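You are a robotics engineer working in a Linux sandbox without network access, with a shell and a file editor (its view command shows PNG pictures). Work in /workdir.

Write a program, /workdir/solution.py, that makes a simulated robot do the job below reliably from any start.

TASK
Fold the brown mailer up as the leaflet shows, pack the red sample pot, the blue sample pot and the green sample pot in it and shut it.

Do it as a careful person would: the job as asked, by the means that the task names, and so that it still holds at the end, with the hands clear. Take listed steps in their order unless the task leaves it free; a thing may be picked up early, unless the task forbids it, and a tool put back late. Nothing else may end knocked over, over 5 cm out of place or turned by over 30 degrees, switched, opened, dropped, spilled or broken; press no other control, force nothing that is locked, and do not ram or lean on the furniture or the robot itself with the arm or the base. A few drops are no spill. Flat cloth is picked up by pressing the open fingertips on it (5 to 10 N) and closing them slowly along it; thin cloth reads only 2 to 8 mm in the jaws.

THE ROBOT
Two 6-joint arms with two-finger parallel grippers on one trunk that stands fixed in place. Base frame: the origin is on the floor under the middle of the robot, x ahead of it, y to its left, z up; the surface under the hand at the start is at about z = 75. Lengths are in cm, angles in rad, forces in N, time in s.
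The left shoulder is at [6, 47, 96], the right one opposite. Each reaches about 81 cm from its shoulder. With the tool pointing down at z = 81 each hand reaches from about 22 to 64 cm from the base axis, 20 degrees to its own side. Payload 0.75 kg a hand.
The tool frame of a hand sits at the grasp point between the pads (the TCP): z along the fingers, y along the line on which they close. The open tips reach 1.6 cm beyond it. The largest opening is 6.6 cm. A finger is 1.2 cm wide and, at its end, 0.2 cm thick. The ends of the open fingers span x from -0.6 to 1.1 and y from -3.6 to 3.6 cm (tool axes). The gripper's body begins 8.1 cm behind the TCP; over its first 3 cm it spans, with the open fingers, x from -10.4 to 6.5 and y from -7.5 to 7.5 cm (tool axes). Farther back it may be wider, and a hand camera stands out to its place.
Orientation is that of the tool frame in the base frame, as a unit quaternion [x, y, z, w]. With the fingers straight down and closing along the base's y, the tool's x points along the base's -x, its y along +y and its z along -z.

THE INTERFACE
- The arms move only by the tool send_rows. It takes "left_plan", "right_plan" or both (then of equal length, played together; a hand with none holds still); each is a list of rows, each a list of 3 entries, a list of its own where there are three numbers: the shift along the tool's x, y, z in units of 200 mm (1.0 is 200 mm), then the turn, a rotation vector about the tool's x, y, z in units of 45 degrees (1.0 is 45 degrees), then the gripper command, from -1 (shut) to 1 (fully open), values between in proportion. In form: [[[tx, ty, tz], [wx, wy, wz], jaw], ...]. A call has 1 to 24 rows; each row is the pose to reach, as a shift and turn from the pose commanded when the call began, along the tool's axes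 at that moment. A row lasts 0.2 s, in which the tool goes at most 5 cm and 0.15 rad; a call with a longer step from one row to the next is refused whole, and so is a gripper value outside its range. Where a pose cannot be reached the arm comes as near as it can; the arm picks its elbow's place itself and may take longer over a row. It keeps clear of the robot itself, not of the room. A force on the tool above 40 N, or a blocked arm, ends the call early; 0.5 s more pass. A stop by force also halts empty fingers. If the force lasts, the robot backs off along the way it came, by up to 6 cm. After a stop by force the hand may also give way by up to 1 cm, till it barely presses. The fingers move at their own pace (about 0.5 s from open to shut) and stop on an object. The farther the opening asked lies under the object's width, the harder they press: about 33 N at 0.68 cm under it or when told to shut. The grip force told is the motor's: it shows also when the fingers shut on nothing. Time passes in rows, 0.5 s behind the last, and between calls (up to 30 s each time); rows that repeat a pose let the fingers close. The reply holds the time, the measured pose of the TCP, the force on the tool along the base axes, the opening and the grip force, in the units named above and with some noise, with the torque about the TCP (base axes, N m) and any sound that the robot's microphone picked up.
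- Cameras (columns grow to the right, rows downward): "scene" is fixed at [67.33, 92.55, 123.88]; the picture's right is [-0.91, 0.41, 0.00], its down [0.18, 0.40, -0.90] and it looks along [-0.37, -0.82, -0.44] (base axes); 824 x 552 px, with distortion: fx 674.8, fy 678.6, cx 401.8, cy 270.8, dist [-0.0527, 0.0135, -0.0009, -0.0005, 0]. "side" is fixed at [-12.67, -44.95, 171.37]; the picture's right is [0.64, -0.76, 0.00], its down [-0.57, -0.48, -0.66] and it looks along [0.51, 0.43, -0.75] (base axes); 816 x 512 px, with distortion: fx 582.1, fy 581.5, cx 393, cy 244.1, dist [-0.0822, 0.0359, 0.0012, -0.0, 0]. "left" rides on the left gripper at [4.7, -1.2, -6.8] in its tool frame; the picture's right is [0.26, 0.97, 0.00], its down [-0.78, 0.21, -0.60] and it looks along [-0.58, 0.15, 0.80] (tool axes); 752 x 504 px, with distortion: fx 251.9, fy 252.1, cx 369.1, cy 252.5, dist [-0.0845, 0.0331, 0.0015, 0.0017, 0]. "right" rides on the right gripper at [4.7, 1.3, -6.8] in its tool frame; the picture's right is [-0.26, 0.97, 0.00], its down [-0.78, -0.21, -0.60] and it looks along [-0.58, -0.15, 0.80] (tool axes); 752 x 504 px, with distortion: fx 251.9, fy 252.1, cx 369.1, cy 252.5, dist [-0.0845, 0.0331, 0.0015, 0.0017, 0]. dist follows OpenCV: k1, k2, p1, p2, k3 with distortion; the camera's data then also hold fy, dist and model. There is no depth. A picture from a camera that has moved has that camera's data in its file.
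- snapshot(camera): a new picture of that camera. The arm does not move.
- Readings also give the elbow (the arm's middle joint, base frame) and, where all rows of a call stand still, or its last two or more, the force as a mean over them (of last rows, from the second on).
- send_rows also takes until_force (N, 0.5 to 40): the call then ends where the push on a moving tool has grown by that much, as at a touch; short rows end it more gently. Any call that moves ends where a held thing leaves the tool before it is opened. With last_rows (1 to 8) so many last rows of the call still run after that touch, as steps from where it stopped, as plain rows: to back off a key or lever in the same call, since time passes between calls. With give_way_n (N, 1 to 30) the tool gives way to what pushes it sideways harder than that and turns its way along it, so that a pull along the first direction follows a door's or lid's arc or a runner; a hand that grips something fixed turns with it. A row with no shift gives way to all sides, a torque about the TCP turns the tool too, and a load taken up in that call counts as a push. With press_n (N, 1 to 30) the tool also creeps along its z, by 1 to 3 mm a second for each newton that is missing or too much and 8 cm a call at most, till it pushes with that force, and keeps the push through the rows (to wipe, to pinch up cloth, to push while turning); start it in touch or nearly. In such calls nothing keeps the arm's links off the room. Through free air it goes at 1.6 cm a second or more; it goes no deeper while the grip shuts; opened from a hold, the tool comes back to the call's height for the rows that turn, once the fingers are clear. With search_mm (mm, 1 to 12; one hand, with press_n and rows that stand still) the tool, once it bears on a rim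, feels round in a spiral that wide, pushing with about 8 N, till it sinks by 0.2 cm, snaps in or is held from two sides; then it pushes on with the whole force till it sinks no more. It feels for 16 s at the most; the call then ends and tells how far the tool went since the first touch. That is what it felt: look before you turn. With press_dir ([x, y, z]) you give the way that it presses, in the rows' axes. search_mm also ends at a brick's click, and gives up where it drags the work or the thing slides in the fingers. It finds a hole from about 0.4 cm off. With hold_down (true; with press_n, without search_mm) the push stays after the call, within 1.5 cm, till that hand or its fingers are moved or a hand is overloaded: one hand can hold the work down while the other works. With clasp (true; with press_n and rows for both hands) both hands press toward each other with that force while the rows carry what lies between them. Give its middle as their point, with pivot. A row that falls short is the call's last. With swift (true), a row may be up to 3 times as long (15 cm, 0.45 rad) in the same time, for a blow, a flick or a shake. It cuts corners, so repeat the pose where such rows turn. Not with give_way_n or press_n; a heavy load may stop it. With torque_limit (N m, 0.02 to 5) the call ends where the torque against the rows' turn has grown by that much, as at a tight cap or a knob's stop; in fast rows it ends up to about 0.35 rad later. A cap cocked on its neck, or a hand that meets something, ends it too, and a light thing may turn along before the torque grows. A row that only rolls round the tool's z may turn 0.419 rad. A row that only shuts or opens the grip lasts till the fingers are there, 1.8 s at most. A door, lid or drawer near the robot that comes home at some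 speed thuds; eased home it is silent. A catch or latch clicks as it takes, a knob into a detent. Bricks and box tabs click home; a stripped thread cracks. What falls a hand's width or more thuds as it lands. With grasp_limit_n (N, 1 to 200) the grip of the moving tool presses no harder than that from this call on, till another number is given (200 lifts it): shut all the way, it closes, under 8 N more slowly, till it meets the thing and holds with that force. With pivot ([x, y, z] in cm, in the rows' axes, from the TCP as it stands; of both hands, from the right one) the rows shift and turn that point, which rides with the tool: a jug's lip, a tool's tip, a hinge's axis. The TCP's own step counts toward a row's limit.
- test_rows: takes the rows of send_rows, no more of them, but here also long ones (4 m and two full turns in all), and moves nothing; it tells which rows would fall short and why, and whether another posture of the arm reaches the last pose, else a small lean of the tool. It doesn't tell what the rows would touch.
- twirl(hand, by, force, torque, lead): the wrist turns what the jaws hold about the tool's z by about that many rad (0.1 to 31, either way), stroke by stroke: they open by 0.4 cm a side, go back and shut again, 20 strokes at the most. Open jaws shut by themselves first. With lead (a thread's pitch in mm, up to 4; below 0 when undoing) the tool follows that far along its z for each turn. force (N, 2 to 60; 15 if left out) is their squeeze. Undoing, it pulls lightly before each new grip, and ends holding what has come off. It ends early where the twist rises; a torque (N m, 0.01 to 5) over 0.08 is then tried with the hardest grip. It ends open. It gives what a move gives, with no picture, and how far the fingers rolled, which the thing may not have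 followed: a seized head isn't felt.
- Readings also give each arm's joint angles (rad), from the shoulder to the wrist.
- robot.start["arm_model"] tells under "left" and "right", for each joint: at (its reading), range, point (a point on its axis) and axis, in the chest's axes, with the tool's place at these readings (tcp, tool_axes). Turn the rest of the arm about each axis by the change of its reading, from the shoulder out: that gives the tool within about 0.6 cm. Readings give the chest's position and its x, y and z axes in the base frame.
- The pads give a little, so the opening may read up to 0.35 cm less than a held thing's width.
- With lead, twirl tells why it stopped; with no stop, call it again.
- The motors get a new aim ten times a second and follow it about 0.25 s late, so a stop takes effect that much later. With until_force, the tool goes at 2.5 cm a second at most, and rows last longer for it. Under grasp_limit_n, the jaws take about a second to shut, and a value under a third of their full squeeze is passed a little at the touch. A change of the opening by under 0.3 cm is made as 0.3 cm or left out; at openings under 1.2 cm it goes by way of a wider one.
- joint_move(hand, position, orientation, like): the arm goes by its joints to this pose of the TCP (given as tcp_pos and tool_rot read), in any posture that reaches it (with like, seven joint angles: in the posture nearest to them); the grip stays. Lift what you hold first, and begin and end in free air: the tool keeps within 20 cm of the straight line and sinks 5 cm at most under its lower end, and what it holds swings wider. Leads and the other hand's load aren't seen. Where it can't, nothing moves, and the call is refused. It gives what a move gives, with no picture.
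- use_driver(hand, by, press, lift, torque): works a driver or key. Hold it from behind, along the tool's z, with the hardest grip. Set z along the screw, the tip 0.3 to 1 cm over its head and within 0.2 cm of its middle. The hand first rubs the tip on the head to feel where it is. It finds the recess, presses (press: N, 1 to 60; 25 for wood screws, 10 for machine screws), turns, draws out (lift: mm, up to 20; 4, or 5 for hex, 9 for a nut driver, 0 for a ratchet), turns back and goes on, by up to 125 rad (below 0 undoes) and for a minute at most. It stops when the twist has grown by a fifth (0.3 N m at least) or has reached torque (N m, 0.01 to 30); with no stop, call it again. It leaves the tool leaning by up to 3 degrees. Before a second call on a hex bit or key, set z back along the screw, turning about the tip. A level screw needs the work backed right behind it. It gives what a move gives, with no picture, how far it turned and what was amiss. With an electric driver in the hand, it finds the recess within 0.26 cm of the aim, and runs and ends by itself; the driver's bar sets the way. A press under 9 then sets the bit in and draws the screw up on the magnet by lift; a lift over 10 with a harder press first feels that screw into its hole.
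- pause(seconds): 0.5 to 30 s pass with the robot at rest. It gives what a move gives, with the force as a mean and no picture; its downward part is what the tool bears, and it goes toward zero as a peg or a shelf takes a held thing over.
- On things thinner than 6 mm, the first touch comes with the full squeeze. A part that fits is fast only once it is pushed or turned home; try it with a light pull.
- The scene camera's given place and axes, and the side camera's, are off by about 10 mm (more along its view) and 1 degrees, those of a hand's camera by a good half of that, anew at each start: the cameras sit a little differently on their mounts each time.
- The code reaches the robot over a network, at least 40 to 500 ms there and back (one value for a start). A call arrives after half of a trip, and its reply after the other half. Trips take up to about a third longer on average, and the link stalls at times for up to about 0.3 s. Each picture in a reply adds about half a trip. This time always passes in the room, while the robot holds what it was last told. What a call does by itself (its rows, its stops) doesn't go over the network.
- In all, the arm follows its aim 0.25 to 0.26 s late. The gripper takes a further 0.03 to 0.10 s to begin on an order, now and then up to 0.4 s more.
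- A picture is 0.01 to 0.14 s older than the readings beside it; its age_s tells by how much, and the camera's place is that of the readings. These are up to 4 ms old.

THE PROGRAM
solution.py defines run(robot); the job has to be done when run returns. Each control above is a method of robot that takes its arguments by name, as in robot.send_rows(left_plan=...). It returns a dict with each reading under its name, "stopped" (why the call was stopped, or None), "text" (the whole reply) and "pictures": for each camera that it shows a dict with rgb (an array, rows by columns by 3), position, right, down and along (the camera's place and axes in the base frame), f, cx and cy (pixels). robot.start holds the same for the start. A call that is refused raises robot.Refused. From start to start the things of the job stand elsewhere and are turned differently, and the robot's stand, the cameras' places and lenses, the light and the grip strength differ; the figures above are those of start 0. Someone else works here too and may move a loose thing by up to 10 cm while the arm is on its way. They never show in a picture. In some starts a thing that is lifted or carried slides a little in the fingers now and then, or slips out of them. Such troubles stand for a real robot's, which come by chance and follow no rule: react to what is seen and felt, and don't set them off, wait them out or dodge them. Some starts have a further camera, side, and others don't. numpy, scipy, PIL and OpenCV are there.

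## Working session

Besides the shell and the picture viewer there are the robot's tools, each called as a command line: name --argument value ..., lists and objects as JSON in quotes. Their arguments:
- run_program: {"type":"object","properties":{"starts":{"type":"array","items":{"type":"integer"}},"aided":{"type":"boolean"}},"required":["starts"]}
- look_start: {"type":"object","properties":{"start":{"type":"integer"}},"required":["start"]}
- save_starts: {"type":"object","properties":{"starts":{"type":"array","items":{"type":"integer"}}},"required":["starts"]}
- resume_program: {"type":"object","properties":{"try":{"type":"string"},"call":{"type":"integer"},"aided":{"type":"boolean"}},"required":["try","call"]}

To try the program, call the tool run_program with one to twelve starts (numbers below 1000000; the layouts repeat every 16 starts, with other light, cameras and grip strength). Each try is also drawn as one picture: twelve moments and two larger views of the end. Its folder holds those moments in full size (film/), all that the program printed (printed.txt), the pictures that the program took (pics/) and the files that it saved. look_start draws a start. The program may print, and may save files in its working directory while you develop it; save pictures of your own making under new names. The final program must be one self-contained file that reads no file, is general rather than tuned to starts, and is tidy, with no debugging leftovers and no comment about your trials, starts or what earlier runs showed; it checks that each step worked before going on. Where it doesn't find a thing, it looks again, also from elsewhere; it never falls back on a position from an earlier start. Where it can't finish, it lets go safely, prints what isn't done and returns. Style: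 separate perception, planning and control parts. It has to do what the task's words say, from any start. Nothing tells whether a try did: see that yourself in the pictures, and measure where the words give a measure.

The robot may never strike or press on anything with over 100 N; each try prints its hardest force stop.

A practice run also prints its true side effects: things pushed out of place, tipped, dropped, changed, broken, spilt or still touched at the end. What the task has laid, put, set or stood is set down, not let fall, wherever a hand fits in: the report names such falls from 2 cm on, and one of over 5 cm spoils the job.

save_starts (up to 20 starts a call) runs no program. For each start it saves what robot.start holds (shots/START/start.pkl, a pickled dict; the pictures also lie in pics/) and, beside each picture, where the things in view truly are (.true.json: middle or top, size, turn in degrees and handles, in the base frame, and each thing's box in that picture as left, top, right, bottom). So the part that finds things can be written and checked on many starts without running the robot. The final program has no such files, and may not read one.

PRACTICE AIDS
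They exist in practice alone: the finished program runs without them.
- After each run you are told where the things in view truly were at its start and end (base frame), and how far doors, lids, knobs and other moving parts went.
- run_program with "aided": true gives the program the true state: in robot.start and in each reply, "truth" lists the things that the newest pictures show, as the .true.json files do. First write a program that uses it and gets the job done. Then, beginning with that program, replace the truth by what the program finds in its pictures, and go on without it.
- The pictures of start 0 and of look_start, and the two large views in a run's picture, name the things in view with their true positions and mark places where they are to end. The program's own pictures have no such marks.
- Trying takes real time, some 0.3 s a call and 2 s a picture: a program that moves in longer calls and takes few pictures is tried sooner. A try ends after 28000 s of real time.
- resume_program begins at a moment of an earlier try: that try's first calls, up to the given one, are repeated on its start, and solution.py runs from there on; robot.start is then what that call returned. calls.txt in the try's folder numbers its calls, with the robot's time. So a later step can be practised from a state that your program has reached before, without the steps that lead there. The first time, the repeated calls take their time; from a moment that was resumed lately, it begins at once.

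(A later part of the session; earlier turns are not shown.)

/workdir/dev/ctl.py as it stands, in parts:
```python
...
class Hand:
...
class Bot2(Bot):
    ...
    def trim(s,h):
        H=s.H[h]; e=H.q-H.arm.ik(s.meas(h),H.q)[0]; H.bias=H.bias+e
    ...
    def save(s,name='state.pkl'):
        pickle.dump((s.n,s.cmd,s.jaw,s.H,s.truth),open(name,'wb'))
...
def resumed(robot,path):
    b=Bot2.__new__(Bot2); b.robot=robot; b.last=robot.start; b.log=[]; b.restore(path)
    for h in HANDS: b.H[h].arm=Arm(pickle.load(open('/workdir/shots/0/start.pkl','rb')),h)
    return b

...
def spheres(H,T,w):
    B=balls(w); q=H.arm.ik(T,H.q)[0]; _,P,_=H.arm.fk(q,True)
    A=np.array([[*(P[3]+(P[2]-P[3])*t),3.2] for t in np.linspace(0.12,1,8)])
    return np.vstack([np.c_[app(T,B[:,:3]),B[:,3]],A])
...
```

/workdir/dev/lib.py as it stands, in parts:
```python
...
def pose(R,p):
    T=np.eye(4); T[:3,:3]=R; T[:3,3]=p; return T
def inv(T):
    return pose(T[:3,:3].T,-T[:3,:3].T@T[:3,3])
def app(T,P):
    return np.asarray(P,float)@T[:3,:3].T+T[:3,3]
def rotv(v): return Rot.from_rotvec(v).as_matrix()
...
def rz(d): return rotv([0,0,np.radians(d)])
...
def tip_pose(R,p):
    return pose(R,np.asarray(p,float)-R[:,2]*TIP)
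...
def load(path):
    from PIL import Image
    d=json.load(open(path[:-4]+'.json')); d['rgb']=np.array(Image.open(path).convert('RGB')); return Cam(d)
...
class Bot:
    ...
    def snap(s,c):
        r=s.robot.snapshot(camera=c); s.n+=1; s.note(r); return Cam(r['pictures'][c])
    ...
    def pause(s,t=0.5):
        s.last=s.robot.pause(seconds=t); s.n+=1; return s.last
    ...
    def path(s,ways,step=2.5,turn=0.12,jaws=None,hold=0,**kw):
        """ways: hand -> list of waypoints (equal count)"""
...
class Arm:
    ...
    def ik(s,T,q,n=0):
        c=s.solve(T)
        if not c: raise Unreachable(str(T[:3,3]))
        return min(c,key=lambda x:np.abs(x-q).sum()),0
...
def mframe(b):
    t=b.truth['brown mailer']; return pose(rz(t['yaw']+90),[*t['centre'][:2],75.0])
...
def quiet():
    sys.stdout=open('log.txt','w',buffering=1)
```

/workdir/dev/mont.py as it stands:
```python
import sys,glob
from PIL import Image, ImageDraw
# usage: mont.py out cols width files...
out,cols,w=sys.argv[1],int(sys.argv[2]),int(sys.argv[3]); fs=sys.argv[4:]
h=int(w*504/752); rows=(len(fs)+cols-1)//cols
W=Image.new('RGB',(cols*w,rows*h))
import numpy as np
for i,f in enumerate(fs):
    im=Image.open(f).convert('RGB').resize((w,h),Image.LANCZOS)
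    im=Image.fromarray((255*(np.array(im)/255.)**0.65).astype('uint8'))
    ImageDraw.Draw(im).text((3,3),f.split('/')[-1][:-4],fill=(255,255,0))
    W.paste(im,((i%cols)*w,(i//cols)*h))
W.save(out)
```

```bash
cd /workdir; cat dev/lib.py; cat dev/ctl.py; cat dev/show.sh; cat solution.py
```

```text
import numpy as np, cv2, json
from scipy.spatial.transform import Rotation as Rot
np.set_printoptions(precision=2,suppress=True,linewidth=160)
def unit(v):
    v=np.asarray(v,float); return v/np.linalg.norm(v)
def pose(R,p):
    T=np.eye(4); T[:3,:3]=R; T[:3,3]=p; return T
def inv(T):
    return pose(T[:3,:3].T,-T[:3,:3].T@T[:3,3])
def app(T,P):
    return np.asarray(P,float)@T[:3,:3].T+T[:3,3]
def rotv(v): return Rot.from_rotvec(v).as_matrix()
def logr(R): return Rot.from_matrix(R).as_rotvec()
def rz(d): return rotv([0,0,np.radians(d)])
def rx(d): return rotv([np.radians(d),0,0])
def ry(d): return rotv([0,np.radians(d),0])
DOWN=np.diag([-1.,1,-1])
def frame(z,y):
    z=unit(z); y=np.asarray(y,float); y=unit(y-z*(y@z)); return np.c_[np.cross(y,z),y,z]
def lerp(A,B,t):
    return pose(A[:3,:3]@rotv(t*logr(A[:3,:3].T@B[:3,:3])),A[:3,3]+t*(B[:3,3]-A[:3,3]))
TIP=1.6
def tip_pose(R,p):
    return pose(R,np.asarray(p,float)-R[:,2]*TIP)
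class Cam:
    def __init__(s,d):
        s.K=np.array([[d['f'],0,d['cx']],[0,d.get('fy',d['f']),d['cy']],[0,0,1.]]); s.dist=np.array(d.get('dist',[0]*5),float)
        R=np.c_[d['right'],d['down'],d['along']]; U,_,V=np.linalg.svd(R)
        s.T=pose(U@V,d['position']); s.rgb=d.get('rgb')
    def proj(s,P,T=None):
        Q=app(inv(s.T if T is None else T),P); z=np.maximum(Q[...,2],1e-3); x=Q[...,0]/z; y=Q[...,1]/z
        k1,k2,p1,p2,k3=s.dist; r=x*x+y*y; f=1+k1*r+k2*r*r+k3*r**3
        return np.stack([s.K[0,0]*(x*f+2*p1*x*y+p2*(r+2*x*x))+s.K[0,2], s.K[1,1]*(y*f+p1*(r+2*y*y)+2*p2*x*y)+s.K[1,2]],-1)
    def rays(s,px,T=None):
        T=s.T if T is None else T
        n=cv2.undistortPointsIter(np.asarray(px,float).reshape(-1,1,2),s.K,s.dist,None,None,(3,50,1e-8)).reshape(-1,2)
        return np.c_[n,np.ones(len(n))]@T[:3,:3].T
    def plane(s,px,z,T=None):
        T=s.T if T is None else T
        d=s.rays(px,T); return T[:3,3]+d*((z-T[2,3])/d[:,2])[:,None]
def load(path):
    from PIL import Image
    d=json.load(open(path[:-4]+'.json')); d['rgb']=np.array(Image.open(path).convert('RGB')); return Cam(d)
HANDS=('left','right')
class Bot:
    def __init__(s,robot,cmd=None):
        s.robot=robot; s.last=robot.start; s.n=0
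        s.cmd={h:s.meas(h) for h in HANDS}; s.jaw={h:s.last[h+'_grip_width']/3.3-1 for h in HANDS}
        s.truth={}; s.note(robot.start); s.log=[]
    def note(s,r):
        for t in r.get('truth',[]) or []: s.truth[t['name'].replace('brown mailer ','')]=t
    def meas(s,h): return pose(Rot.from_quat(s.last[h+'_tool_rot']).as_matrix(),s.last[h+'_tcp_pos'])
    def tip(s,h): return app(s.meas(h),[0,0,TIP])
    def force(s,h): return np.array(s.last.get(h+'_mean force',s.last[h+'_contact_force']))
    def snap(s,c):
        r=s.robot.snapshot(camera=c); s.n+=1; s.note(r); return Cam(r['pictures'][c])
    def angles(s,*names):
        return {k:t['now'] for k,t in s.truth.items() if 'now' in t and (abs(t['now'])>0.25 or k in names)}
    def pause(s,t=0.5):
        s.last=s.robot.pause(seconds=t); s.n+=1; return s.last
    def rows(s,plans,jaws=None,**kw):
        """plans: hand -> list of absolute poses (<=24)"""
        a={}; cur={h:s.cmd[h] for h in plans}; out={h:[] for h in plans}
        for i in range(len(next(iter(plans.values())))):
            k=max(int(np.ceil(max(np.linalg.norm(plans[h][i][:3,3]-cur[h][:3,3])/4.8,np.linalg.norm(logr(cur[h][:3,:3].T@plans[h][i][:3,:3]))/0.145,0.01))) for h in plans)
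            for h in plans: out[h]+=[lerp(cur[h],plans[h][i],(j+1)/k) for j in range(k)]; cur[h]=plans[h][i]
        plans=out
        if len(next(iter(plans.values())))>24:
            r=s.rows({h:L[:24] for h,L in plans.items()},jaws,**kw)
            return r if r['stopped'] else s.rows({h:L[24:] for h,L in plans.items()},jaws,**kw)
        for h,L in plans.items():
            Ci=inv(s.cmd[h]); rows=[]
            for i,T in enumerate(L):
                D=Ci@T; j=(jaws or {}).get(h,s.jaw[h]); j=j[i] if np.ndim(j) else j
                rows.append([(D[:3,3]/20).tolist(),(logr(D[:3,:3])/(np.pi/4)).tolist(),float(j)])
            a[h+'_plan']=rows
        r=s.robot.send_rows(**a,**kw); s.last=r; s.n+=1
        for h,L in plans.items():
            s.jaw[h]=a[h+'_plan'][-1][2]
            if 'now the measured one' in r['text']: s.cmd[h]=s.meas(h)
            elif r['stopped']:
                pts=[s.cmd[h]]+list(L); m=s.meas(h); best=None
                import re
                g=re.search(r'row (\d+)',r['stopped']); k=int(g.group(1)) if g else len(L)
                for i in range(k):
                    A,B=pts[i],pts[i+1]; d=B[:3,3]-A[:3,3]; t=np.clip((m[:3,3]-A[:3,3])@d/max(d@d,1e-9),0,1)
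                    e=np.linalg.norm(A[:3,3]+t*d-m[:3,3])
                    if best is None or e<=best[0]: best=(e,lerp(A,B,t))
                s.cmd[h]=best[1]
            else: s.cmd[h]=L[-1]
        if r['stopped']: print('  stopped:',r['stopped'])
        extra=[l for l in r['text'].split('\n') if not l.startswith(('left_','right_','chest','time_s','left joints','right joints','stopped','stops so far'))]
        if extra: print('  text:',extra)
        s.log.append(({h:s.cmd[h].copy() for h in HANDS},{k:v for k,v in r.items() if k not in('truth','pictures')}))
        return r
    def path(s,ways,step=2.5,turn=0.12,jaws=None,hold=0,**kw):
        """ways: hand -> list of waypoints (equal count)"""
        n=len(next(iter(ways.values()))); cur={h:s.cmd[h] for h in ways}; out={h:[] for h in ways}
        for i in range(n):
            k=max(1,*[int(np.ceil(max(np.linalg.norm(ways[h][i][:3,3]-cur[h][:3,3])/step,np.linalg.norm(logr(cur[h][:3,:3].T@ways[h][i][:3,:3]))/turn))) for h in ways])
            for h in ways:
                out[h]+=[lerp(cur[h],ways[h][i],(j+1)/k) for j in range(k)]; cur[h]=ways[h][i]
        for h in ways: out[h]+=[cur[h]]*hold
        N=len(next(iter(out.values())))
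        for i in range(0,N,24):
            r=s.rows({h:out[h][i:i+24] for h in ways},jaws,**kw)
            if r['stopped']: break
        return r
    def go(s,h,T,jaw=None,**kw):
        return s.path({h:T if isinstance(T,list) else [T]},jaws=None if jaw is None else {h:jaw},**kw)
    def shift(s,h,d,**kw):
        T=s.cmd[h].copy(); T[:3,3]+=d; return s.go(h,T,**kw)
    def settle(s,h,T,n=3,tol=0.15):
        for i in range(n):
            m=s.meas(h); e=T[:3,3]-m[:3,3]; w=logr(T[:3,:3]@m[:3,:3].T)
            if np.linalg.norm(e)<tol: break
            C=s.cmd[h]; s.go(h,pose(rotv(w*0.7)@C[:3,:3],C[:3,3]+e),hold=1)
    def say(s,tag,*hands):
        for h in hands or HANDS:
            print(f"[{s.n}] {tag} {h} t={s.last['time_s']} tip",s.tip(h),'cmd-meas',s.cmd[h][:3,3]-s.meas(h)[:3,3],'rot',np.degrees(logr(s.cmd[h][:3,:3]@s.meas(h)[:3,:3].T)),'F',s.force(h),'w',s.last[h+'_grip_width'])
def skew(a): return np.array([[0,-a[2],a[1]],[a[2],0,-a[0]],[-a[1],a[0],0]])
def _rz(a): c,s=np.cos(a),np.sin(a); return np.array([[c,-s,0],[s,c,0],[0,0,1.]])
def _ry(a): c,s=np.cos(a),np.sin(a); return np.array([[c,0,s],[0,1.,0],[-s,0,c]])
class Unreachable(Exception): pass
class Arm:
    J=[0,1,3,4,5,6]; UP=np.array([5.955,0,30.0]); FORE=30.0; HAND=19.97
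    def __init__(s,start,h):
        m=start['arm_model'][h]; s.S=np.array(m['point'][1])+[0,0,96.]; s.sg=m['axis'][0][2]
        s.q0=np.array(m['at'])[s.J]; s.rng=np.array(m['range'])[s.J]
    def fk(s,q,full=False):
        R0=_rz(s.sg*q[0]); R1=R0@_ry(q[1]); E=s.S+R1@s.UP; R2=R1@_ry(q[2]); W=E+R2[:,2]*s.FORE
        R3=R2@_rz(s.sg*q[3]); R4=R3@_ry(q[4]); R5=R4@_rz(s.sg*q[5]); T=pose(R5,W+R5[:,2]*s.HAND)
        if not full: return T
        return T,np.array([s.S,s.S,E,W,W,W]),np.array([s.sg*R0[:,2],R0[:,1],R1[:,1],s.sg*R2[:,2],R3[:,1],s.sg*R4[:,2]])
    def solve(s,T):
        d=T[:3,3]-T[:3,2]*s.HAND-s.S; yaw=np.arctan2(d[1],d[0]); L=np.linalg.norm(d); a=np.linalg.norm(s.UP); off=np.arctan2(s.UP[0],s.UP[2])
        c=(L*L-a*a-s.FORE**2)/(2*a*s.FORE)
        if abs(c)>=1: return []
        e=np.arccos(c); q1=np.arctan2(np.hypot(d[0],d[1]),d[2])-np.arctan2(s.FORE*np.sin(e),a+s.FORE*c)-off; q2=e+off
        W=(_rz(yaw)@_ry(q1+q2)).T@T[:3,:3]; out=[]
        for k in (1,-1):
            q=np.array([s.sg*yaw,q1,q2,s.sg*np.arctan2(k*W[1,2],k*W[0,2]),k*np.arccos(np.clip(W[2,2],-1,1)),s.sg*np.arctan2(k*W[2,1],-k*W[2,0])])
            if np.all(q>s.rng[:,0]+0.03) and np.all(q<s.rng[:,1]-0.03): out.append(q)
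        return out
    def ik(s,T,q,n=0):
        c=s.solve(T)
        if not c: raise Unreachable(str(T[:3,3]))
        return min(c,key=lambda x:np.abs(x-q).sum()),0
def tilt(az,t,roll=0):
    """tool leaning t degrees from straight down, pointing toward azimuth az; roll 0: closing line level, real camera underneath"""
    return rz(az)@ry(-t)@DOWN@rz(roll)
def mframe(b):
    t=b.truth['brown mailer']; return pose(rz(t['yaw']+90),[*t['centre'][:2],75.0])
def report(b,tag,*cams):
    for c in cams or ['scene']: b.snap(c)
    t=b.truth['brown mailer']; print(f'[{b.n}] {tag}: mailer',t['centre'],t['yaw']+90,t['tilt'],b.angles())

import sys,pickle
def quiet():
    sys.stdout=open('log.txt','w',buffering=1)
from lib import *
import re
KQ=np.array([43,265,227,10,37,10.4]); PLAY=np.array([2.5,16,6.5,2.5,3,2.5])*1e-3
class Hand:
    def __init__(s,start,h):
        s.h=h; s.arm=Arm(start,h); m=pose(Rot.from_quat(start[h+'_tool_rot']).as_matrix(),start[h+'_tcp_pos'])
        s.q=s.arm.ik(m,np.array(start[h+'_joint angles'])[Arm.J])[0]; s.aim=m; s.cmd=m; s.dir=np.zeros(6); s.bias=np.zeros(6); s.push=np.zeros(3); s.jaw=start[h+'_grip_width']/3.3-1
    def step(s,T,push,q=None):
        if q is None: q,e=s.arm.ik(T,s.q)
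        if np.abs(q-s.q).max()>0.6: raise Unreachable(f'jump {s.h} {s.q} {q}')
        F,P,A=s.arm.fk(q,True); u=q+np.cross(A,app(F,getattr(s,'point',[0,0,TIP]))-P)@push/100/KQ
        s.dir=np.clip(s.dir+(u-getattr(s,'u',s.q))/0.002,-1,1); s.q=q; s.u=u; s.aim=T; s.push=np.array(push,float)
        return s.arm.fk(u+PLAY*s.dir+s.bias)
class Bot2(Bot):
    def __init__(s,robot):
        Bot.__init__(s,robot); s.H={h:Hand(robot.start,h) for h in HANDS}
    def aim(s,h): return s.H[h].aim
    def move(s,ways,step=2.0,turn=0.1,jaws=None,push=None,hold=1,**kw):
        n=len(next(iter(ways.values()))); cur={h:s.H[h].aim for h in ways}; out={h:[] for h in ways}
        for i in range(n):
            k=max(1,*[int(np.ceil(max(np.linalg.norm(ways[h][i][:3,3]-cur[h][:3,3])/step,np.linalg.norm(logr(cur[h][:3,:3].T@ways[h][i][:3,:3]))/turn))) for h in ways])
            for h in ways:
                out[h]+=[lerp(cur[h],ways[h][i],(j+1)/k) for j in range(k)]; cur[h]=ways[h][i]
        for h in ways:
            H=s.H[h]; p0=H.push; p1=np.array((push or {}).get(h,p0),float); N=len(out[h])
            out[h]=[H.step(T,p0+(p1-p0)*(i+1)/N) for i,T in enumerate(out[h])]; out[h]+=[out[h][-1]]*hold
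        N=len(next(iter(out.values())))
        for i in range(0,N,24):
            r=s.rows({h:out[h][i:i+24] for h in ways},jaws,**kw)
            if r['stopped'] or 'out of reach' in r['text']:
                for h in ways: s.resync(h)
                break
        return r
    def travel(s,h,T,jaw=None,like=None):
        H=s.H[h]; q0=H.q; q1=H.arm.ik(T,q0 if like is None else like)[0]; n=2
        while True:
            Q=[q0+(q1-q0)*t for t in np.linspace(0,1,n+1)]; Ts=[H.arm.fk(q) for q in Q]
            if all(np.linalg.norm(a[:3,3]-b[:3,3])<3.5 and np.linalg.norm(logr(a[:3,:3].T@b[:3,:3]))<0.12 for a,b in zip(Ts,Ts[1:])) and np.abs(q1-q0).max()/n<0.15: break
            n+=1
        low=min(app(t,[0,0,TIP])[2] for t in Ts); lift=max(0,min(Ts[0][2,3],Ts[-1][2,3])-1.6-low)
        if lift>1: print('  travel dips',lift)
        L=[H.step(t,np.zeros(3),q) for t,q in zip(Ts[1:],Q[1:])]; L.append(L[-1])
        for i in range(0,len(L),24):
            r=s.rows({h:L[i:i+24]},None if jaw is None else {h:jaw})
            if r['stopped'] or 'out of reach' in r['text']: raise Unreachable(r['text'][-200:])
        qm=np.array(s.last[h+'_joint angles'])[Arm.J]
        if np.abs(qm-q1).max()>0.1: print('  posture differs',qm,q1); H.q=H.u=H.arm.ik(T,qm)[0]
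        print('  travel',h,q1)
    def resync(s,h):
        H=s.H[h]; H.aim=s.meas(h); H.q=H.arm.ik(H.aim,np.array(s.last[h+'_joint angles'])[Arm.J])[0]; H.push=np.zeros(3); H.u=H.q
        if 'out of reach' in s.last['text']: s.cmd[h]=s.meas(h)
    def to(s,h,T,jaw=None,push=None,**kw):
        return s.move({h:T if isinstance(T,list) else [T]},jaws=None if jaw is None else {h:jaw},push=None if push is None else {h:push},**kw)
    def by(s,h,d,**kw):
        T=s.aim(h).copy(); T[:3,3]+=d; return s.to(h,T,**kw)
    def trim(s,h):
        H=s.H[h]; e=H.q-H.arm.ik(s.meas(h),H.q)[0]; H.bias=H.bias+e
    def pt(s,h): return app(s.meas(h),getattr(s.H[h],'point',[0,0,TIP]))
    def apt(s,h): return app(s.aim(h),getattr(s.H[h],'point',[0,0,TIP]))
    def at(s,h,R,p): return pose(R,np.asarray(p,float)-R@getattr(s.H[h],'point',[0,0,TIP]))
    def say(s,tag,*hands):
        for h in hands or HANDS:
            print(f"[{s.n}] {tag} {h[0]} t={s.last['time_s']} pt",s.pt(h),'aim-meas',s.apt(h)-s.pt(h),'F',s.force(h).round(1),'w',s.last[h+'_grip_width'])
    def touch(s,h,floor,push=5,rate=0.3):
        """lower until the tip stops; then press"""
        s.trim(h); s.by(h,[0,0,floor-0.3-s.apt(h)[2]],step=rate)
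        for i in range(4):
            gap=s.pt(h)[2]-s.apt(h)[2]
            if gap>0.25: break
            s.by(h,[0,0,-0.4])
        s.by(h,[0,0,gap],push=[0,0,-push],hold=2); return s.pt(h)[2]
    def save(s,name='state.pkl'):
        pickle.dump((s.n,s.cmd,s.jaw,s.H,s.truth),open(name,'wb'))
    def restore(s,path):
        s.n,s.cmd,s.jaw,s.H,s.truth=pickle.load(open(path,'rb'))
def resumed(robot,path):
    b=Bot2.__new__(Bot2); b.robot=robot; b.last=robot.start; b.log=[]; b.restore(path)
    for h in HANDS: b.H[h].arm=Arm(pickle.load(open('/workdir/shots/0/start.pkl','rb')),h)
    return b

Z=np.array([0,0,1.])
def felt(s,h):
    H=s.H[h]; qm=np.array(s.last[h+'_joint angles'])[Arm.J]; qc=H.arm.ik(s.cmd[h],qm)[0]
    F,P,A=H.arm.fk(qm,True); J=np.cross(A,app(F,getattr(H,'point',[0,0,TIP]))-P)/100
    tau=KQ*(qc-qm-PLAY*H.dir-H.bias); w=1/(KQ*PLAY*0.7+0.04)
    return np.linalg.lstsq(J*w[:,None],tau*w,rcond=None)[0]
Bot2.felt=felt
def say(s,tag,*hands):
    for h in hands or HANDS:
        M=getattr(s,'M',np.eye(4)); R=M[:3,:3].T
        print(f"[{s.n}] {tag} {h[0]} t={s.last['time_s']:.0f} pt",app(inv(M),s.pt(h)),'err',R@(s.apt(h)-s.pt(h)),'felt',(R@s.felt(h)).round(1),'w',s.last[h+'_grip_width'])
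Bot2.say=say
def balls(w):
    B=[]
    for sg in (1,-1):
        for d in (0.4,1.2,2.2,3.4,4.8,6.3,7.8):
            t=0.1+min(d,6.8)*0.17; xw=0.6+min(d,6.8)*0.35
            for x in ((0,) if d<1 else (-(xw-t),xw-t) if d<3 else (-(xw-t),0,xw-t)): B.append([x,sg*(w/2+t),TIP-d,max(t,0.35)])
    for y in np.linspace(-6,6,7):
        for x in (-1.6,1.6): B.append([x,y,-9.6,1.7])
    B+=[[4.6,y,z,2.1] for y in(-1.2,1.2) for z in (-8.2,-10)]+[[-8,y,z,2.5] for y in(-1,1) for z in(-12.8,-14.5)]+[[-4.5,0,-13,2]]+[[0,0,z,3.6] for z in(-13,-16.5,-20)]
    return np.array(B)
def spheres(H,T,w):
    B=balls(w); q=H.arm.ik(T,H.q)[0]; _,P,_=H.arm.fk(q,True)
    A=np.array([[*(P[3]+(P[2]-P[3])*t),3.2] for t in np.linspace(0.12,1,8)])
    return np.vstack([np.c_[app(T,B[:,:3]),B[:,3]],A])
def clear(s,h,Ts,w=None,tag=''):
    o='left' if h=='right' else 'right'; w=(s.jaw[h]+1)*3.3 if w is None else w
    O=spheres(s.H[o],s.H[o].aim,(s.jaw[o]+1)*3.3); out=[]
    for T in Ts:
        S=spheres(s.H[h],T,w); big=S[S[:,3]>1]
        out.append([(np.linalg.norm(S[:,None,:3]-O[None,:,:3],axis=2)-S[:,None,3]-O[None,:,3]).min(),(big[:,2]-big[:,3]-75).min(),(np.hypot(np.maximum(S[:,0]-18,0),np.maximum(S[:,2]-83.3,0))-S[:,3]).min()])
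    m=np.min(out,0); print('  clear',tag,'other/table/platform',m); return m
Bot2.clear=clear
def ori(b,az,t,roll=0): return b.M[:3,:3]@tilt(az,t,roll)
def P(b,*p): return app(b.M,p)
def low_finger(b,h,R,w=6.6):
    b.H[h].point=np.array([0,-np.sign(R[2,1])*w/2,TIP])
def hold(b,h,uv,az,t,N,z=0.3,jaw=1,roll=0,far=True):
    R=ori(b,az,t,roll); b.H[h].point=np.array([0.6*(1 if roll==0 else -1)*(t>5),0,TIP])
    b.clear(h,[b.at(h,R,P(b,*uv,z))],(jaw+1)*3.3,'hold')
    if far: b.travel(h,b.at(h,R,P(b,*uv,z+5)),jaw=jaw)
    b.to(h,b.at(h,R,P(b,*uv,z+1.2)),jaw=jaw,push=[0,0,0]); b.touch(h,75+z,N); b.say('hold',h)
def rep(b,tag,*cams):
    for c in cams or ['scene']: b.snap(c)
    t=b.truth['brown mailer']; a={k.replace('left ','L').replace('right ','R').replace(' wall',''):v for k,v in b.angles().items() if abs(v)>1.4}
    print(f'[{b.n}] {tag}: mailer',t['centre'],t['yaw']+90,t['tilt'],a); b.M=mframe(b)
#!/bin/bash
# show.sh [n pictures] [cols] [width]
cd /workdir; R=$(ls -dt runs/* | sort | tail -1); echo $R; cat $R/log.txt; grep -A12 Traceback $R/printed.txt; python3 dev/mont.py tmp/m.png ${2:-3} ${3:-520} $(ls $R/pics/*.png | grep -v 000_ | tail -${1:-6}) 2>/dev/null
import sys; sys.path.insert(0,'/workdir/dev')
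from ctl import *
def run(robot):
    quiet(); b=resumed(robot,'/workdir/runs/018_start3/state.pkl'); b.M=mframe(b); h='left'
    R=ori(b,-90,55,-90)
    b.to(h,b.at(h,R,P(b,10.2,7,0.4))); b.by('right',Z*3,push=[0,0,0]); rep(b,'free')
    hold(b,'right',(-0.5,-7.3),78,42,20,far=False,z=0.5); rep(b,'held')
    W=lambda a,r,v: P(b,5.9+r*np.cos(np.radians(a)),v,r*np.sin(np.radians(a)))
    for a0 in (10,30):
        b.to(h,[b.at(h,R,W(a,4.5,6.5)) for a in range(a0,a0+21,5)],step=0.6); b.say('up',h); rep(b,'up',h)
    b.to(h,[b.at(h,R,W(a,4.5,6.5)) for a in range(50,10,-5)],step=0.6); b.say('down',h); rep(b,'down',h)
    b.to(h,b.at(h,R,P(b,10.5,17,2)))
    R=ori(b,-90,45,-90); b.H[h].point=np.array([0,0,TIP])
    b.to(h,b.at(h,R,P(b,11,17,2)),jaw=-1,hold=3); b.to(h,b.at(h,R,P(b,11,14,0.6))); b.to(h,b.at(h,R,P(b,10.7,7,0.6)),step=0.8); b.say('under',h); rep(b,'under',h)
    for a0 in (10,40,70,100):
        L=[b.at(h,R,W(a,5,7)) for a in range(a0,a0+31,5)]; b.clear(h,L)
        b.to(h,L,step=0.6); b.say('up',h); rep(b,'up','scene')
    b.to(h,[b.at(h,R,W(a,5,7)) for a in range(130,40,-5)],step=0.8); b.say('down',h); rep(b,'down',h,'scene')
    b.pause(); b.save()
```

View /workdir/runs/003_start3/pics/000_scene.png

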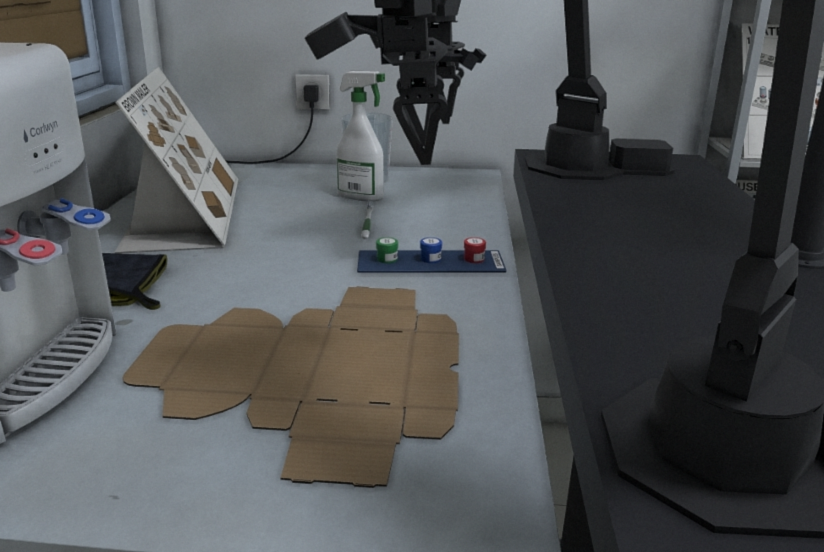

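View /workdir/tmp/leaf.png

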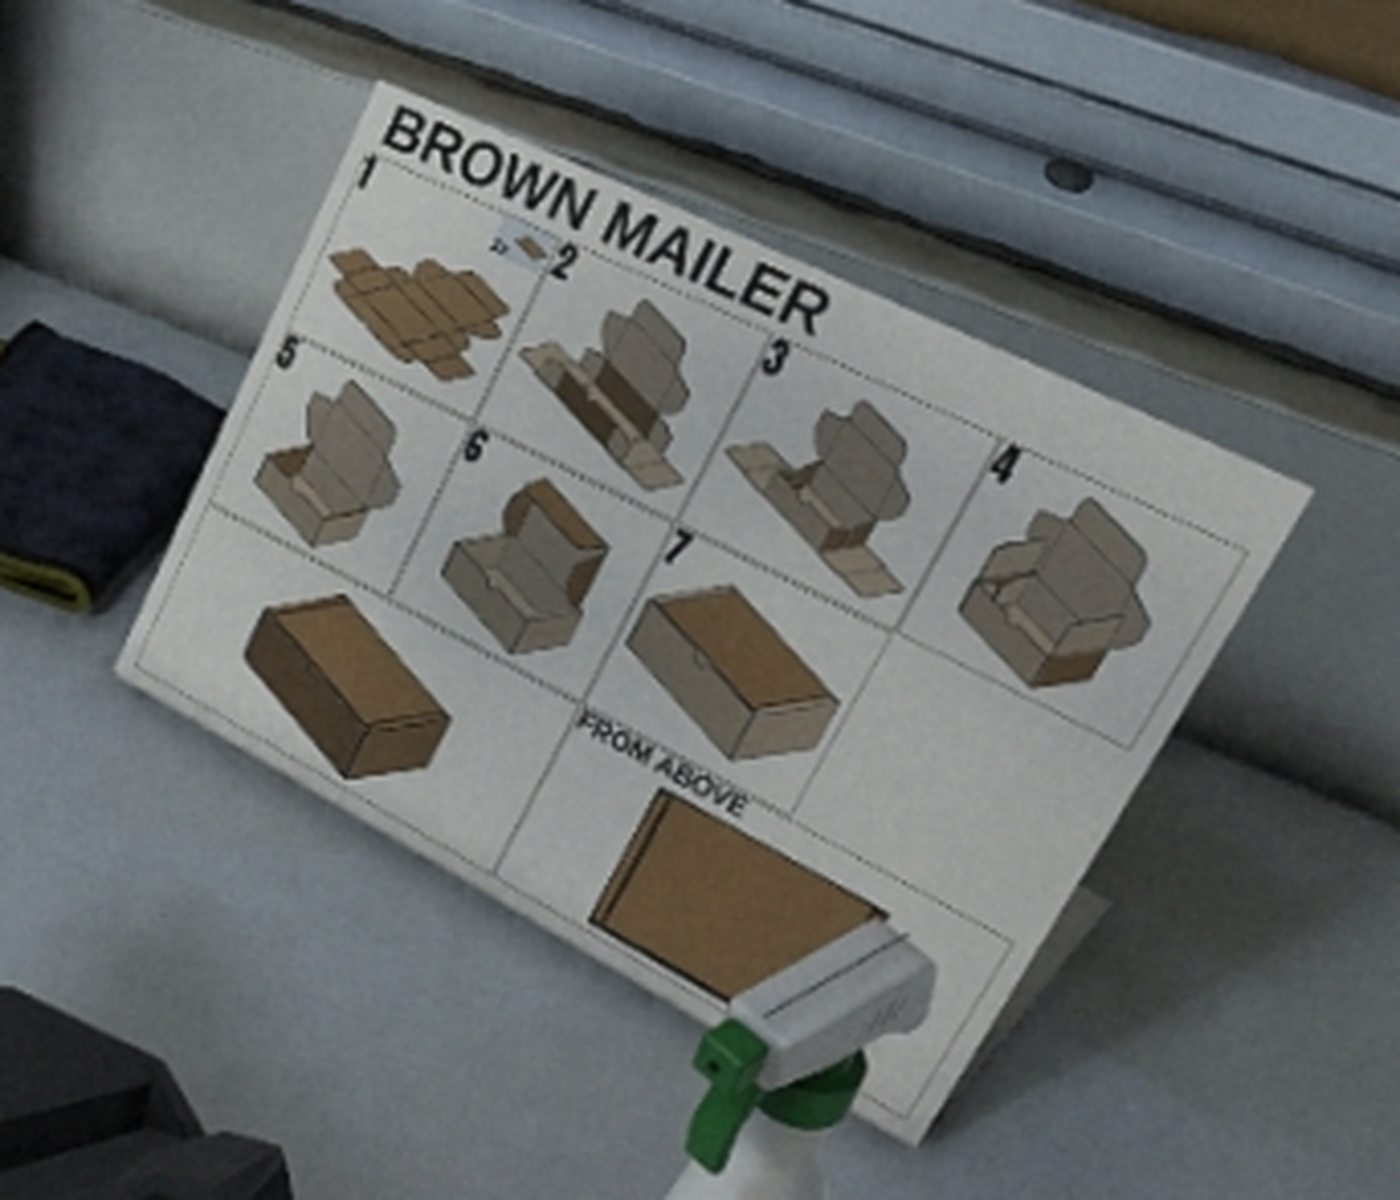

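```bash
cd /workdir; cat runs/017_start3/log.txt | head -70; ls runs/017_start3; python3 -c "
import json
d=json.load(open('shots/3/pics/000_scene.true.json'))
for t in d if isinstance(d,list) else d.get('things',d): print(t)
"
```

```text
  clear hold other/table/platform [19.72  3.46 17.  ]
  travel right [ 0.82  0.87  1.15  0.69  0.72 -1.19]
[7] hold r t=13 pt [  1.11 -17.53  -0.21] err [-0.11  0.53  0.14] felt [-0.4 -1.3 -8.4] w 6.6
[8] held: mailer [41.4, 21.6, 75.2] 1.0 0 {}
[[-1.   -0.02  0.  ]
 [-0.02  0.98 -0.17]
 [-0.   -0.17 -0.98]]
  travel left [0.22 0.54 1.67 0.22 0.9  0.11]
[14] touch l t=23 pt [ 8.33 15.02 -0.07] err [ 0.17 -0.02 -0.02] felt [ 0.4 -0.1  0.3] w 6.6
[15] touch: mailer [41.3, 21.4, 75.2] 1.0 0 {}
[16] in l t=25 pt [ 8.55 14.65  0.07] err [ 0.06  0.15 -0.16] felt [0.1 0.3 0.7] w 6.6
[17] in l t=26 pt [ 8.53 14.5  -0.06] err [ 0.07 -0.11 -0.04] felt [ 0.2 -0.1  0.6] w 6.6
[18] in l t=28 pt [ 8.56 14.42 -0.08] err [ 0.04 -0.42 -0.01] felt [ 0.2 -0.7  0.7] w 6.6
[19] in l t=29 pt [ 8.61 14.37 -0.07] err [-0.01 -0.77 -0.03] felt [ 0.7 -1.2  0.2] w 6.6
[20] in l t=31 pt [ 8.69 14.34 -0.06] err [-0.08 -1.14 -0.04] felt [ 0.6 -1.8  0.6] w 6.6
[21] in: mailer [41.3, 21.4, 75.2] 1.0 0 {}
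[21] holder r t=31 pt [  1.12 -17.12  -0.22] err [-0.    0.79  0.15] felt [-0.2 -0.9 -8. ] w 6.6
[22] 10 l t=33 pt [ 8.73 14.24  0.23] err [-0.12 -1.12  0.6 ] felt [-0.5 -2.4  1.3] w 6.6
[23] 10: mailer [41.4, 21.3, 75.2] 0.0 0 {'Lback ear': 3.3}
[24] 20 l t=35 pt [ 8.46 14.26  1.32] err [-0.18 -1.13  0.4 ] felt [-1.2 -2.2  3.1] w 6.6
[25] 20: mailer [41.4, 21.2, 75.2] 0.0 0 {'Lback ear': 14.8}
[26] 30 l t=37 pt [ 8.52 13.97  2.34] err [-0.24 -1.13  0.21] felt [-1.1 -2.1  1.6] w 6.6
[27] 30: mailer [41.5, 21.2, 75.2] 0.0 0 {'Lback ear': 27.5}
[28] 40 l t=39 pt [ 8.48 13.22  3.47] err [-0.29 -0.91 -0.15] felt [-0.5 -1.8 -1.6] w 6.6
[29] 40: mailer [41.5, 21.2, 75.2] 0.0 0 {'Lback ear': 40.7}
[30] 50 l t=41 pt [ 8.51 12.08  4.51] err [-0.31 -0.43 -0.55] felt [ 0.3 -1.4 -4.2] w 6.6
[31] 50: mailer [41.5, 21.2, 75.2] 0.0 0 {'Lback ear': 56.7}
[34] released: mailer [41.5, 21.2, 75.2] 0.0 0 {'Lback ear': 25.6}
calls.txt
film
film.png
held.pkl
log.txt
pics
printed.txt
solution.py
state.pkl
{'name': 'brown mailer', 'centre': [41.7, 22.1, 75.1], 'size': [18.6, 11.8, 0.3], 'yaw': -90.0, 'tilt': 0, 'foot_top_z': [75.0, 75.3], 'box': [301, 326, 415, 409]}
{'name': 'red sample pot', 'centre': [27.2, -13.0, 77.2], 'size': [3.8, 3.8, 3.4], 'yaw': -84.0, 'tilt': 0, 'foot_top_z': [75.5, 78.9], 'box': [464, 238, 486, 263]}
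{'name': 'brown mailer inside', 'top': [42.1, 22.1, 75.3], 'size': [14.2, 9.1], 'yaw': -90.0}
{'name': 'blue sample pot', 'centre': [34.6, -12.2, 77.2], 'size': [3.8, 3.8, 3.4], 'yaw': -84.0, 'tilt': 0, 'foot_top_z': [75.5, 78.9], 'box': [420, 238, 443, 263]}
{'name': 'green sample pot', 'centre': [42.1, -11.4, 77.2], 'size': [3.8, 3.8, 3.4], 'yaw': -84.0, 'tilt': 0, 'foot_top_z': [75.5, 78.9], 'box': [375, 238, 398, 263]}
{'name': 'sample board', 'centre': [34.6, -12.2, 75.2], 'size': [9.0, 25.0, 0.5], 'yaw': -84.0, 'tilt': 0, 'foot_top_z': [75.0, 75.5], 'box': [357, 250, 507, 273]}
{'name': 'brown mailer front wall', 'centre': [32.7, 22.1, 75.1], 'moves': 'turns', 'axis': [0.0, 1.0, 0.0], 'pivot': [35.8, 22.1, 75.1], 'now': 0.0, 'shut_open': [90.0, 0.0], 'box': [403, 331, 459, 411]}
{'name': 'brown mailer left front ear', 'centre': [32.7, 33.7, 75.1], 'handles': [[33.1, 35.7, 75.1]], 'moves': 'turns', 'axis': [1.0, 0.0, 0.0], 'pivot': [32.5, 31.0, 75.1], 'now': -0.0, 'shut_open': [90.0, 0.0], 'box': [403, 406, 456, 440]}
{'name': 'brown mailer right inner wall', 'centre': [41.7, 2.7, 75.1], 'handles': [[41.8, 0.3, 75.1]], 'moves': 'turns', 'axis': [-1.0, 0.0, 0.0], 'pivot': [41.7, 5.8, 75.1], 'now': 0.0, 'shut_open': [90.0, 0.0], 'box': [341, 286, 415, 307]}
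{'name': 'brown mailer right front ear', 'centre': [32.8, 10.4, 75.1], 'handles': [[33.2, 8.4, 75.1]], 'moves': 'turns', 'axis': [-1.0, 0.0, 0.0], 'pivot': [32.6, 13.1, 75.1], 'now': -0.0, 'shut_open': [90.0, 0.0], 'box': [416, 313, 458, 333]}
{'name': 'brown mailer left outer wall', 'centre': [41.6, 34.6, 75.1], 'moves': 'turns', 'axis': [1.0, 0.0, 0.0], 'pivot': [41.6, 31.4, 75.1], 'now': -0.0, 'shut_open': [90.0, 0.0], 'box': [288, 403, 404, 444]}
{'name': 'brown mailer right outer wall', 'centre': [41.7, 9.6, 75.1], 'moves': 'turns', 'axis': [-1.0, 0.0, 0.0], 'pivot': [41.7, 12.8, 75.1], 'now': -0.0, 'shut_open': [90.0, 0.0], 'box': [330, 306, 418, 331]}
{'name': 'brown mailer right wall top', 'centre': [41.7, 6.1, 75.1], 'moves': 'turns', 'axis': [-1.0, 0.0, 0.0], 'pivot': [41.7, 6.5, 75.1], 'now': 0.0, 'shut_open': [90.0, 0.0], 'box': [340, 304, 415, 309]}
{'name': 'brown mailer back wall', 'centre': [50.7, 22.1, 75.1], 'moves': 'turns', 'axis': [0.0, -1.0, 0.0], 'pivot': [47.6, 22.1, 75.1], 'now': -0.0, 'shut_open': [90.0, 0.0], 'box': [249, 325, 330, 403]}
{'name': 'brown mailer left wall top', 'centre': [41.6, 38.1, 75.1], 'moves': 'turns', 'axis': [1.0, 0.0, 0.0], 'pivot': [41.6, 37.7, 75.1], 'now': 0.0, 'shut_open': [90.0, 0.0], 'box': [291, 436, 396, 447]}
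{'name': 'old toothbrush', 'centre': [48.0, -31.0, 75.8], 'size': [19.0, 1.5, 1.7], 'yaw': -86.0, 'tilt': 0, 'foot_top_z': [75.0, 76.7], 'handles': [[47.7, -27.2, 75.4]], 'box': [361, 200, 374, 239]}
```

```bash
cd /workdir; cat > dev/box.py <<'EOF'
from ctl import *
def mirror(P): return [(u,-v) for u,v in P][::-1]
def rect(u0,u1,v0,v1): return [(u0,v0),(u1,v0),(u1,v1),(u0,v1)]
EAR=[(6.2,9.0),(12.0,9.0),(12.0,11.5),(10.3,14.3),(6.2,14.3)]
WING=[(12.5,8.25),(23.5,8.25),(21.3,13.6),(19,13.6),(16.5,12.8),(14.3,11.2),(13,9.5)]
# name: parent, hinge point, outward direction, outline
PAN={'base':(None,(0,0),(1,0),rect(-5.9,5.9,-9.3,9.3)),
 'front':('base',(-5.9,0),(-1,0),rect(-12.2,-5.9,-9,9)),
 'back':('base',(5.9,0),(1,0),rect(5.9,12.2,-9,9)),
 'lid':('back',(12.2,0),(1,0),rect(12.2,23.65,-8.25,8.25)),
 'tuck':('lid',(23.65,0),(1,0),[(23.65,-8),(27,-8),(28.6,-7.2),(29.2,-5.8),(29.2,5.8),(28.6,7.2),(27,8),(23.65,8)])}
for s,n in((1,'L'),(-1,'R')):
    f=(lambda P:P) if s>0 else mirror
    PAN[n+'bear']=('back',(0,9*s),(0,s),f(EAR)); PAN[n+'fear']=('front',(0,9*s),(0,s),f([(-u,v) for u,v in EAR][::-1]))
    PAN[n+'wing']=('lid',(0,8.25*s),(0,s),f(WING))
    PAN[n+'out']=('base',(0,9.3*s),(0,s),f(rect(-5.9,5.9,9.3,15.6))); PAN[n+'top']=(n+'out',(0,15.6*s),(0,s),f(rect(-5.6,5.6,15.6,16.3)))
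    PAN[n+'in']=(n+'top',(0,16.3*s),(0,s),f(rect(-5.6,5.6,16.3,22.4)))
TRUE={'front':'front wall','back':'back wall','lid':'lid','tuck':'tuck flap'}
for n,w in(('L','left'),('R','right')):
    TRUE.update({n+'bear':w+' back ear',n+'fear':w+' front ear',n+'wing':w+' lid wing',n+'out':w+' outer wall',n+'top':w+' wall top',n+'in':w+' inner wall'})
def frames(A,M=np.eye(4)):
    """pose of each panel: flat (u,v,w) -> world; w=0 is the card's middle"""
    F={'base':M@pose(np.eye(3),[0,0,0.15])}
    for k,(p,h,d,_) in PAN.items():
        if p is None: continue
        R=rotv(np.radians(A.get(k,0))*np.array([d[1],-d[0],0.])); c=np.array([*h,0.]); F[k]=F[p]@pose(R,c-R@c)
    return F
def pdist(poly,Q):
    P=np.array(poly,float); E=np.roll(P,-1,0)-P; D=Q[:,None,:2]-P[None]
    t=np.clip((D*E).sum(2)/(E*E).sum(1),0,1); d=np.linalg.norm(D-t[...,None]*E,axis=2).min(1)
    cr=E[None,:,0]*D[...,1]-E[None,:,1]*D[...,0]; d[(cr>=0).all(1)|(cr<=0).all(1)]=0
    return np.hypot(d,Q[:,2])
def gaps(F,S,skip=()):
    return {k:(pdist(PAN[k][3],app(inv(F[k]),S[:,:3]))-S[:,3]-0.15).min() for k in F if k not in skip}
def truth_angles(b): return {k:b.truth[v]['now'] for k,v in TRUE.items() if v in b.truth}
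def ear_pose(M,end,side,th,e,gam,a=2.5,d0=1.5,cam=-1):
    th,e,gam=np.radians([th,e,gam]); r=np.array([end*np.cos(th),0,np.sin(th)]); n=np.array([-end*np.sin(th),0,np.cos(th)]); v=np.array([0,side,0.])
    d=np.cos(e)*v+np.sin(e)*n; z=-(np.cos(gam)*d+np.sin(gam)*r); x=cam*(np.cos(gam)*r-np.sin(gam)*d)
    return M@tip_pose(np.c_[x,np.cross(z,x),z],np.array([5.9*end,9*side,0.15])+a*r+d0*d)
_ST=pickle.load(open('/workdir/shots/0/start.pkl','rb'))
def check(h,M,items,q=None,skip=(),show=True):
    """items: (tag, pose, width, angles)"""
    H=Hand(_ST,h); H.q=H.q if q is None else q; worst=99
    for tag,T,w,A in items:
        try: q1=H.arm.ik(T,H.q)[0]
        except Unreachable: print(tag,'unreachable'); continue
        dq=np.abs(q1-H.q).max(); H.q=q1; S=spheres(H,T,w); big=S[S[:,3]>1]
        g=gaps(frames(A,M),S,skip); near={k:round(v,1) for k,v in g.items() if v<1.0}
        print(tag,'q',q1,'dq %.2f'%dq,'table %.1f plat %.1f'%((big[:,2]-big[:,3]-75).min(),(np.hypot(np.maximum(S[:,0]-18,0),np.maximum(S[:,2]-83.3,0))-S[:,3]).min()),{k:float(v) for k,v in near.items()})
EOF
cat > tmp/t1.py <<'EOF'
import sys; sys.path.insert(0,'/workdir/dev')
from box import *
print(Arm(pickle.load(open('/workdir/shots/0/start.pkl','rb')),'left').rng.T)
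M=pose(rz(0),[41.5,21.2,75])
for gam in (30,):
  it=[]
  for th,e in [(0,50),(15,50),(30,48),(45,42),(60,32),(75,18),(90,0),(105,-15),(120,-28),(135,-38),(150,-44),(160,-46)]:
    it.append(((th,e),ear_pose(M,1,1,th,e,gam),0.3,{'back':th,'Lbear':e}))
  check('left',M,it,skip=('Lbear',))
EOF
python3 tmp/t1.py; grep -o "brown mailer [a-z ]*" -h shots/*/pics/*.true.json | sort | uniq -c
```

```text
[[-3.05 -1.82  0.03 -3.05 -1.83 -3.05]
 [ 3.05  1.22  3.11  3.05  2.2   3.05]]
(0, 50) q [ 0.07  1.05  1.05  0.63  1.63 -0.28] dq 1.21 table 2.6 plat 25.0 {}
(15, 50) q [ 0.08  0.84  1.37  0.64  1.32 -0.49] dq 0.32 table 4.5 plat 28.0 {}
(30, 48) q [ 0.07  0.69  1.64  0.75  1.04 -0.77] dq 0.28 table 5.3 plat 25.4 {}
(45, 42) q [ 0.04  0.61  1.84  0.99  0.88 -1.22] dq 0.45 table 5.0 plat 23.3 {}
(60, 32) q [-0.01  0.62  1.94  1.25  0.89 -1.77] dq 0.55 table 3.8 plat 21.4 {}
(75, 18) q [-0.06  0.69  1.92  1.32  1.03 -2.21] dq 0.44 table 2.0 plat 20.4 {}
(90, 0) q [-0.08  0.77  1.8   1.2   1.18 -2.51] dq 0.30 table 1.5 plat 21.7 {}
(105, -15) q [-0.06  0.77  1.73  1.09  1.21 -2.76] dq 0.25 table 1.9 plat 22.2 {}
(120, -28) q [-0.02  0.71  1.75  1.    1.14 -3.  ] dq 0.24 table 3.4 plat 22.6 {}
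(135, -38) q [ 0.02  0.62  1.86 -2.16 -0.96 -0.11] dq 3.16 table 4.6 plat 20.2 {}
(150, -44) q [ 0.06  0.53  2.02 -2.01 -0.74 -0.45] dq 0.34 table 4.9 plat 16.4 {}
(160, -46) q [ 0.08  0.49  2.14 -1.74 -0.63 -0.82] dq 0.37 table 4.7 plat 13.8 {}
     56 brown mailer back wall
     60 brown mailer front wall
     64 brown mailer inside
     36 brown mailer left back ear
     40 brown mailer left front ear
     12 brown mailer left inner wall
     12 brown mailer left lid wing
     56 brown mailer left outer wall
     32 brown mailer left wall top
     28 brown mailer lid
     52 brown mailer right back ear
     48 brown mailer right front ear
     48 brown mailer right inner wall
     20 brown mailer right lid wing
     56 brown mailer right outer wall
     52 brown mailer right wall top
      4 brown mailer tuck flap
```

```bash
cd /workdir; cat >> dev/box.py <<'EOF'
def flip(q): return np.array([q[0],q[1],q[2],q[3]-np.pi*np.sign(q[3]),-q[4],q[5]-np.pi*np.sign(q[5])])
def jump(b,h,T,q):
    H=b.H[h]; q=H.arm.ik(T,q)[0]
    r=b.robot.joint_move(hand=h,position=T[:3,3].tolist(),orientation=Rot.from_matrix(T[:3,:3]).as_quat().tolist(),like=[float(x) for x in np.insert(q,2,0)])
    b.last=r; b.n+=1; b.cmd[h]=T; H.aim=T; H.dir=np.sign(q-H.q); H.q=H.u=q; H.push=np.zeros(3)
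    print('  jump',q,np.array(r[h+'_joint angles'])[Arm.J],r['stopped'],r['time_s'])
def J(w): return w/3.3-1
def sh(T,d): return pose(T[:3,:3],T[:3,3]+d)
def rep(b,tag,*cams,keep=False):
    for c in cams or ['scene']: b.snap(c)
    t=b.truth['brown mailer']; a={k:v for k,v in truth_angles(b).items() if abs(v)>1.4}
    print(f'[{b.n}] {tag}: mailer',t['centre'],t['yaw']+90,t['tilt'],' '.join(f'{k}={v:.0f}' for k,v in a.items()))
    if not keep: b.M=mframe(b)
EOF
cat > solution.py <<'EOF'
import sys; sys.path.insert(0,'/workdir/dev')
from box import *
def run(robot):
    quiet(); b=resumed(robot,'/workdir/runs/017_start3/state.pkl'); b.M=mframe(b); h='left'; M=b.M
    b.H[h].point=np.array([0,0,TIP]); b.say('start')
    b.by(h,Z*8,push=[0,0,0])
    G=lambda th,e: ear_pose(M,1,1,th,e,30,a=2.5,d0=2.0)
    g=G(0,48); d=M[:3,:3]@np.array([0,np.cos(np.radians(24)),np.sin(np.radians(24))])
    q=b.H[h].arm.ik(g,b.H[h].q)[0]
    jump(b,h,sh(g,d*5+Z*8),flip(q))
    b.to(h,sh(g,d*5),jaw=J(3.2)); b.trim(h); b.to(h,sh(g,d*4.5)); b.say('pre',h); rep(b,'pre',h,'scene',keep=True)
    b.to(h,g,step=0.8); b.say('in',h); rep(b,'in',h,'scene',keep=True)
    b.to(h,g,jaw=-1,hold=4); b.say('shut',h); rep(b,'shut',h,'scene',keep=True)
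    b.by('right',Z*0,push=[0,0,-8])
    path=[(0,48),(15,48),(30,46),(45,42),(60,32),(75,18),(90,0),(105,-15),(120,-28),(135,-38),(150,-44),(165,-46)]
    for i in range(1,12,2):
        b.to(h,[G(*p) for p in path[i:i+2]],step=1); b.say(str(path[min(i+1,11)]),h); rep(b,'swing',h,'scene',keep=True)
    b.to(h,[G(*p) for p in path[10:5:-1]],step=1); b.say('back',h); rep(b,'back',h,'scene',keep=True)
    b.pause(); b.save()
EOF
```

```text
(no output)
```

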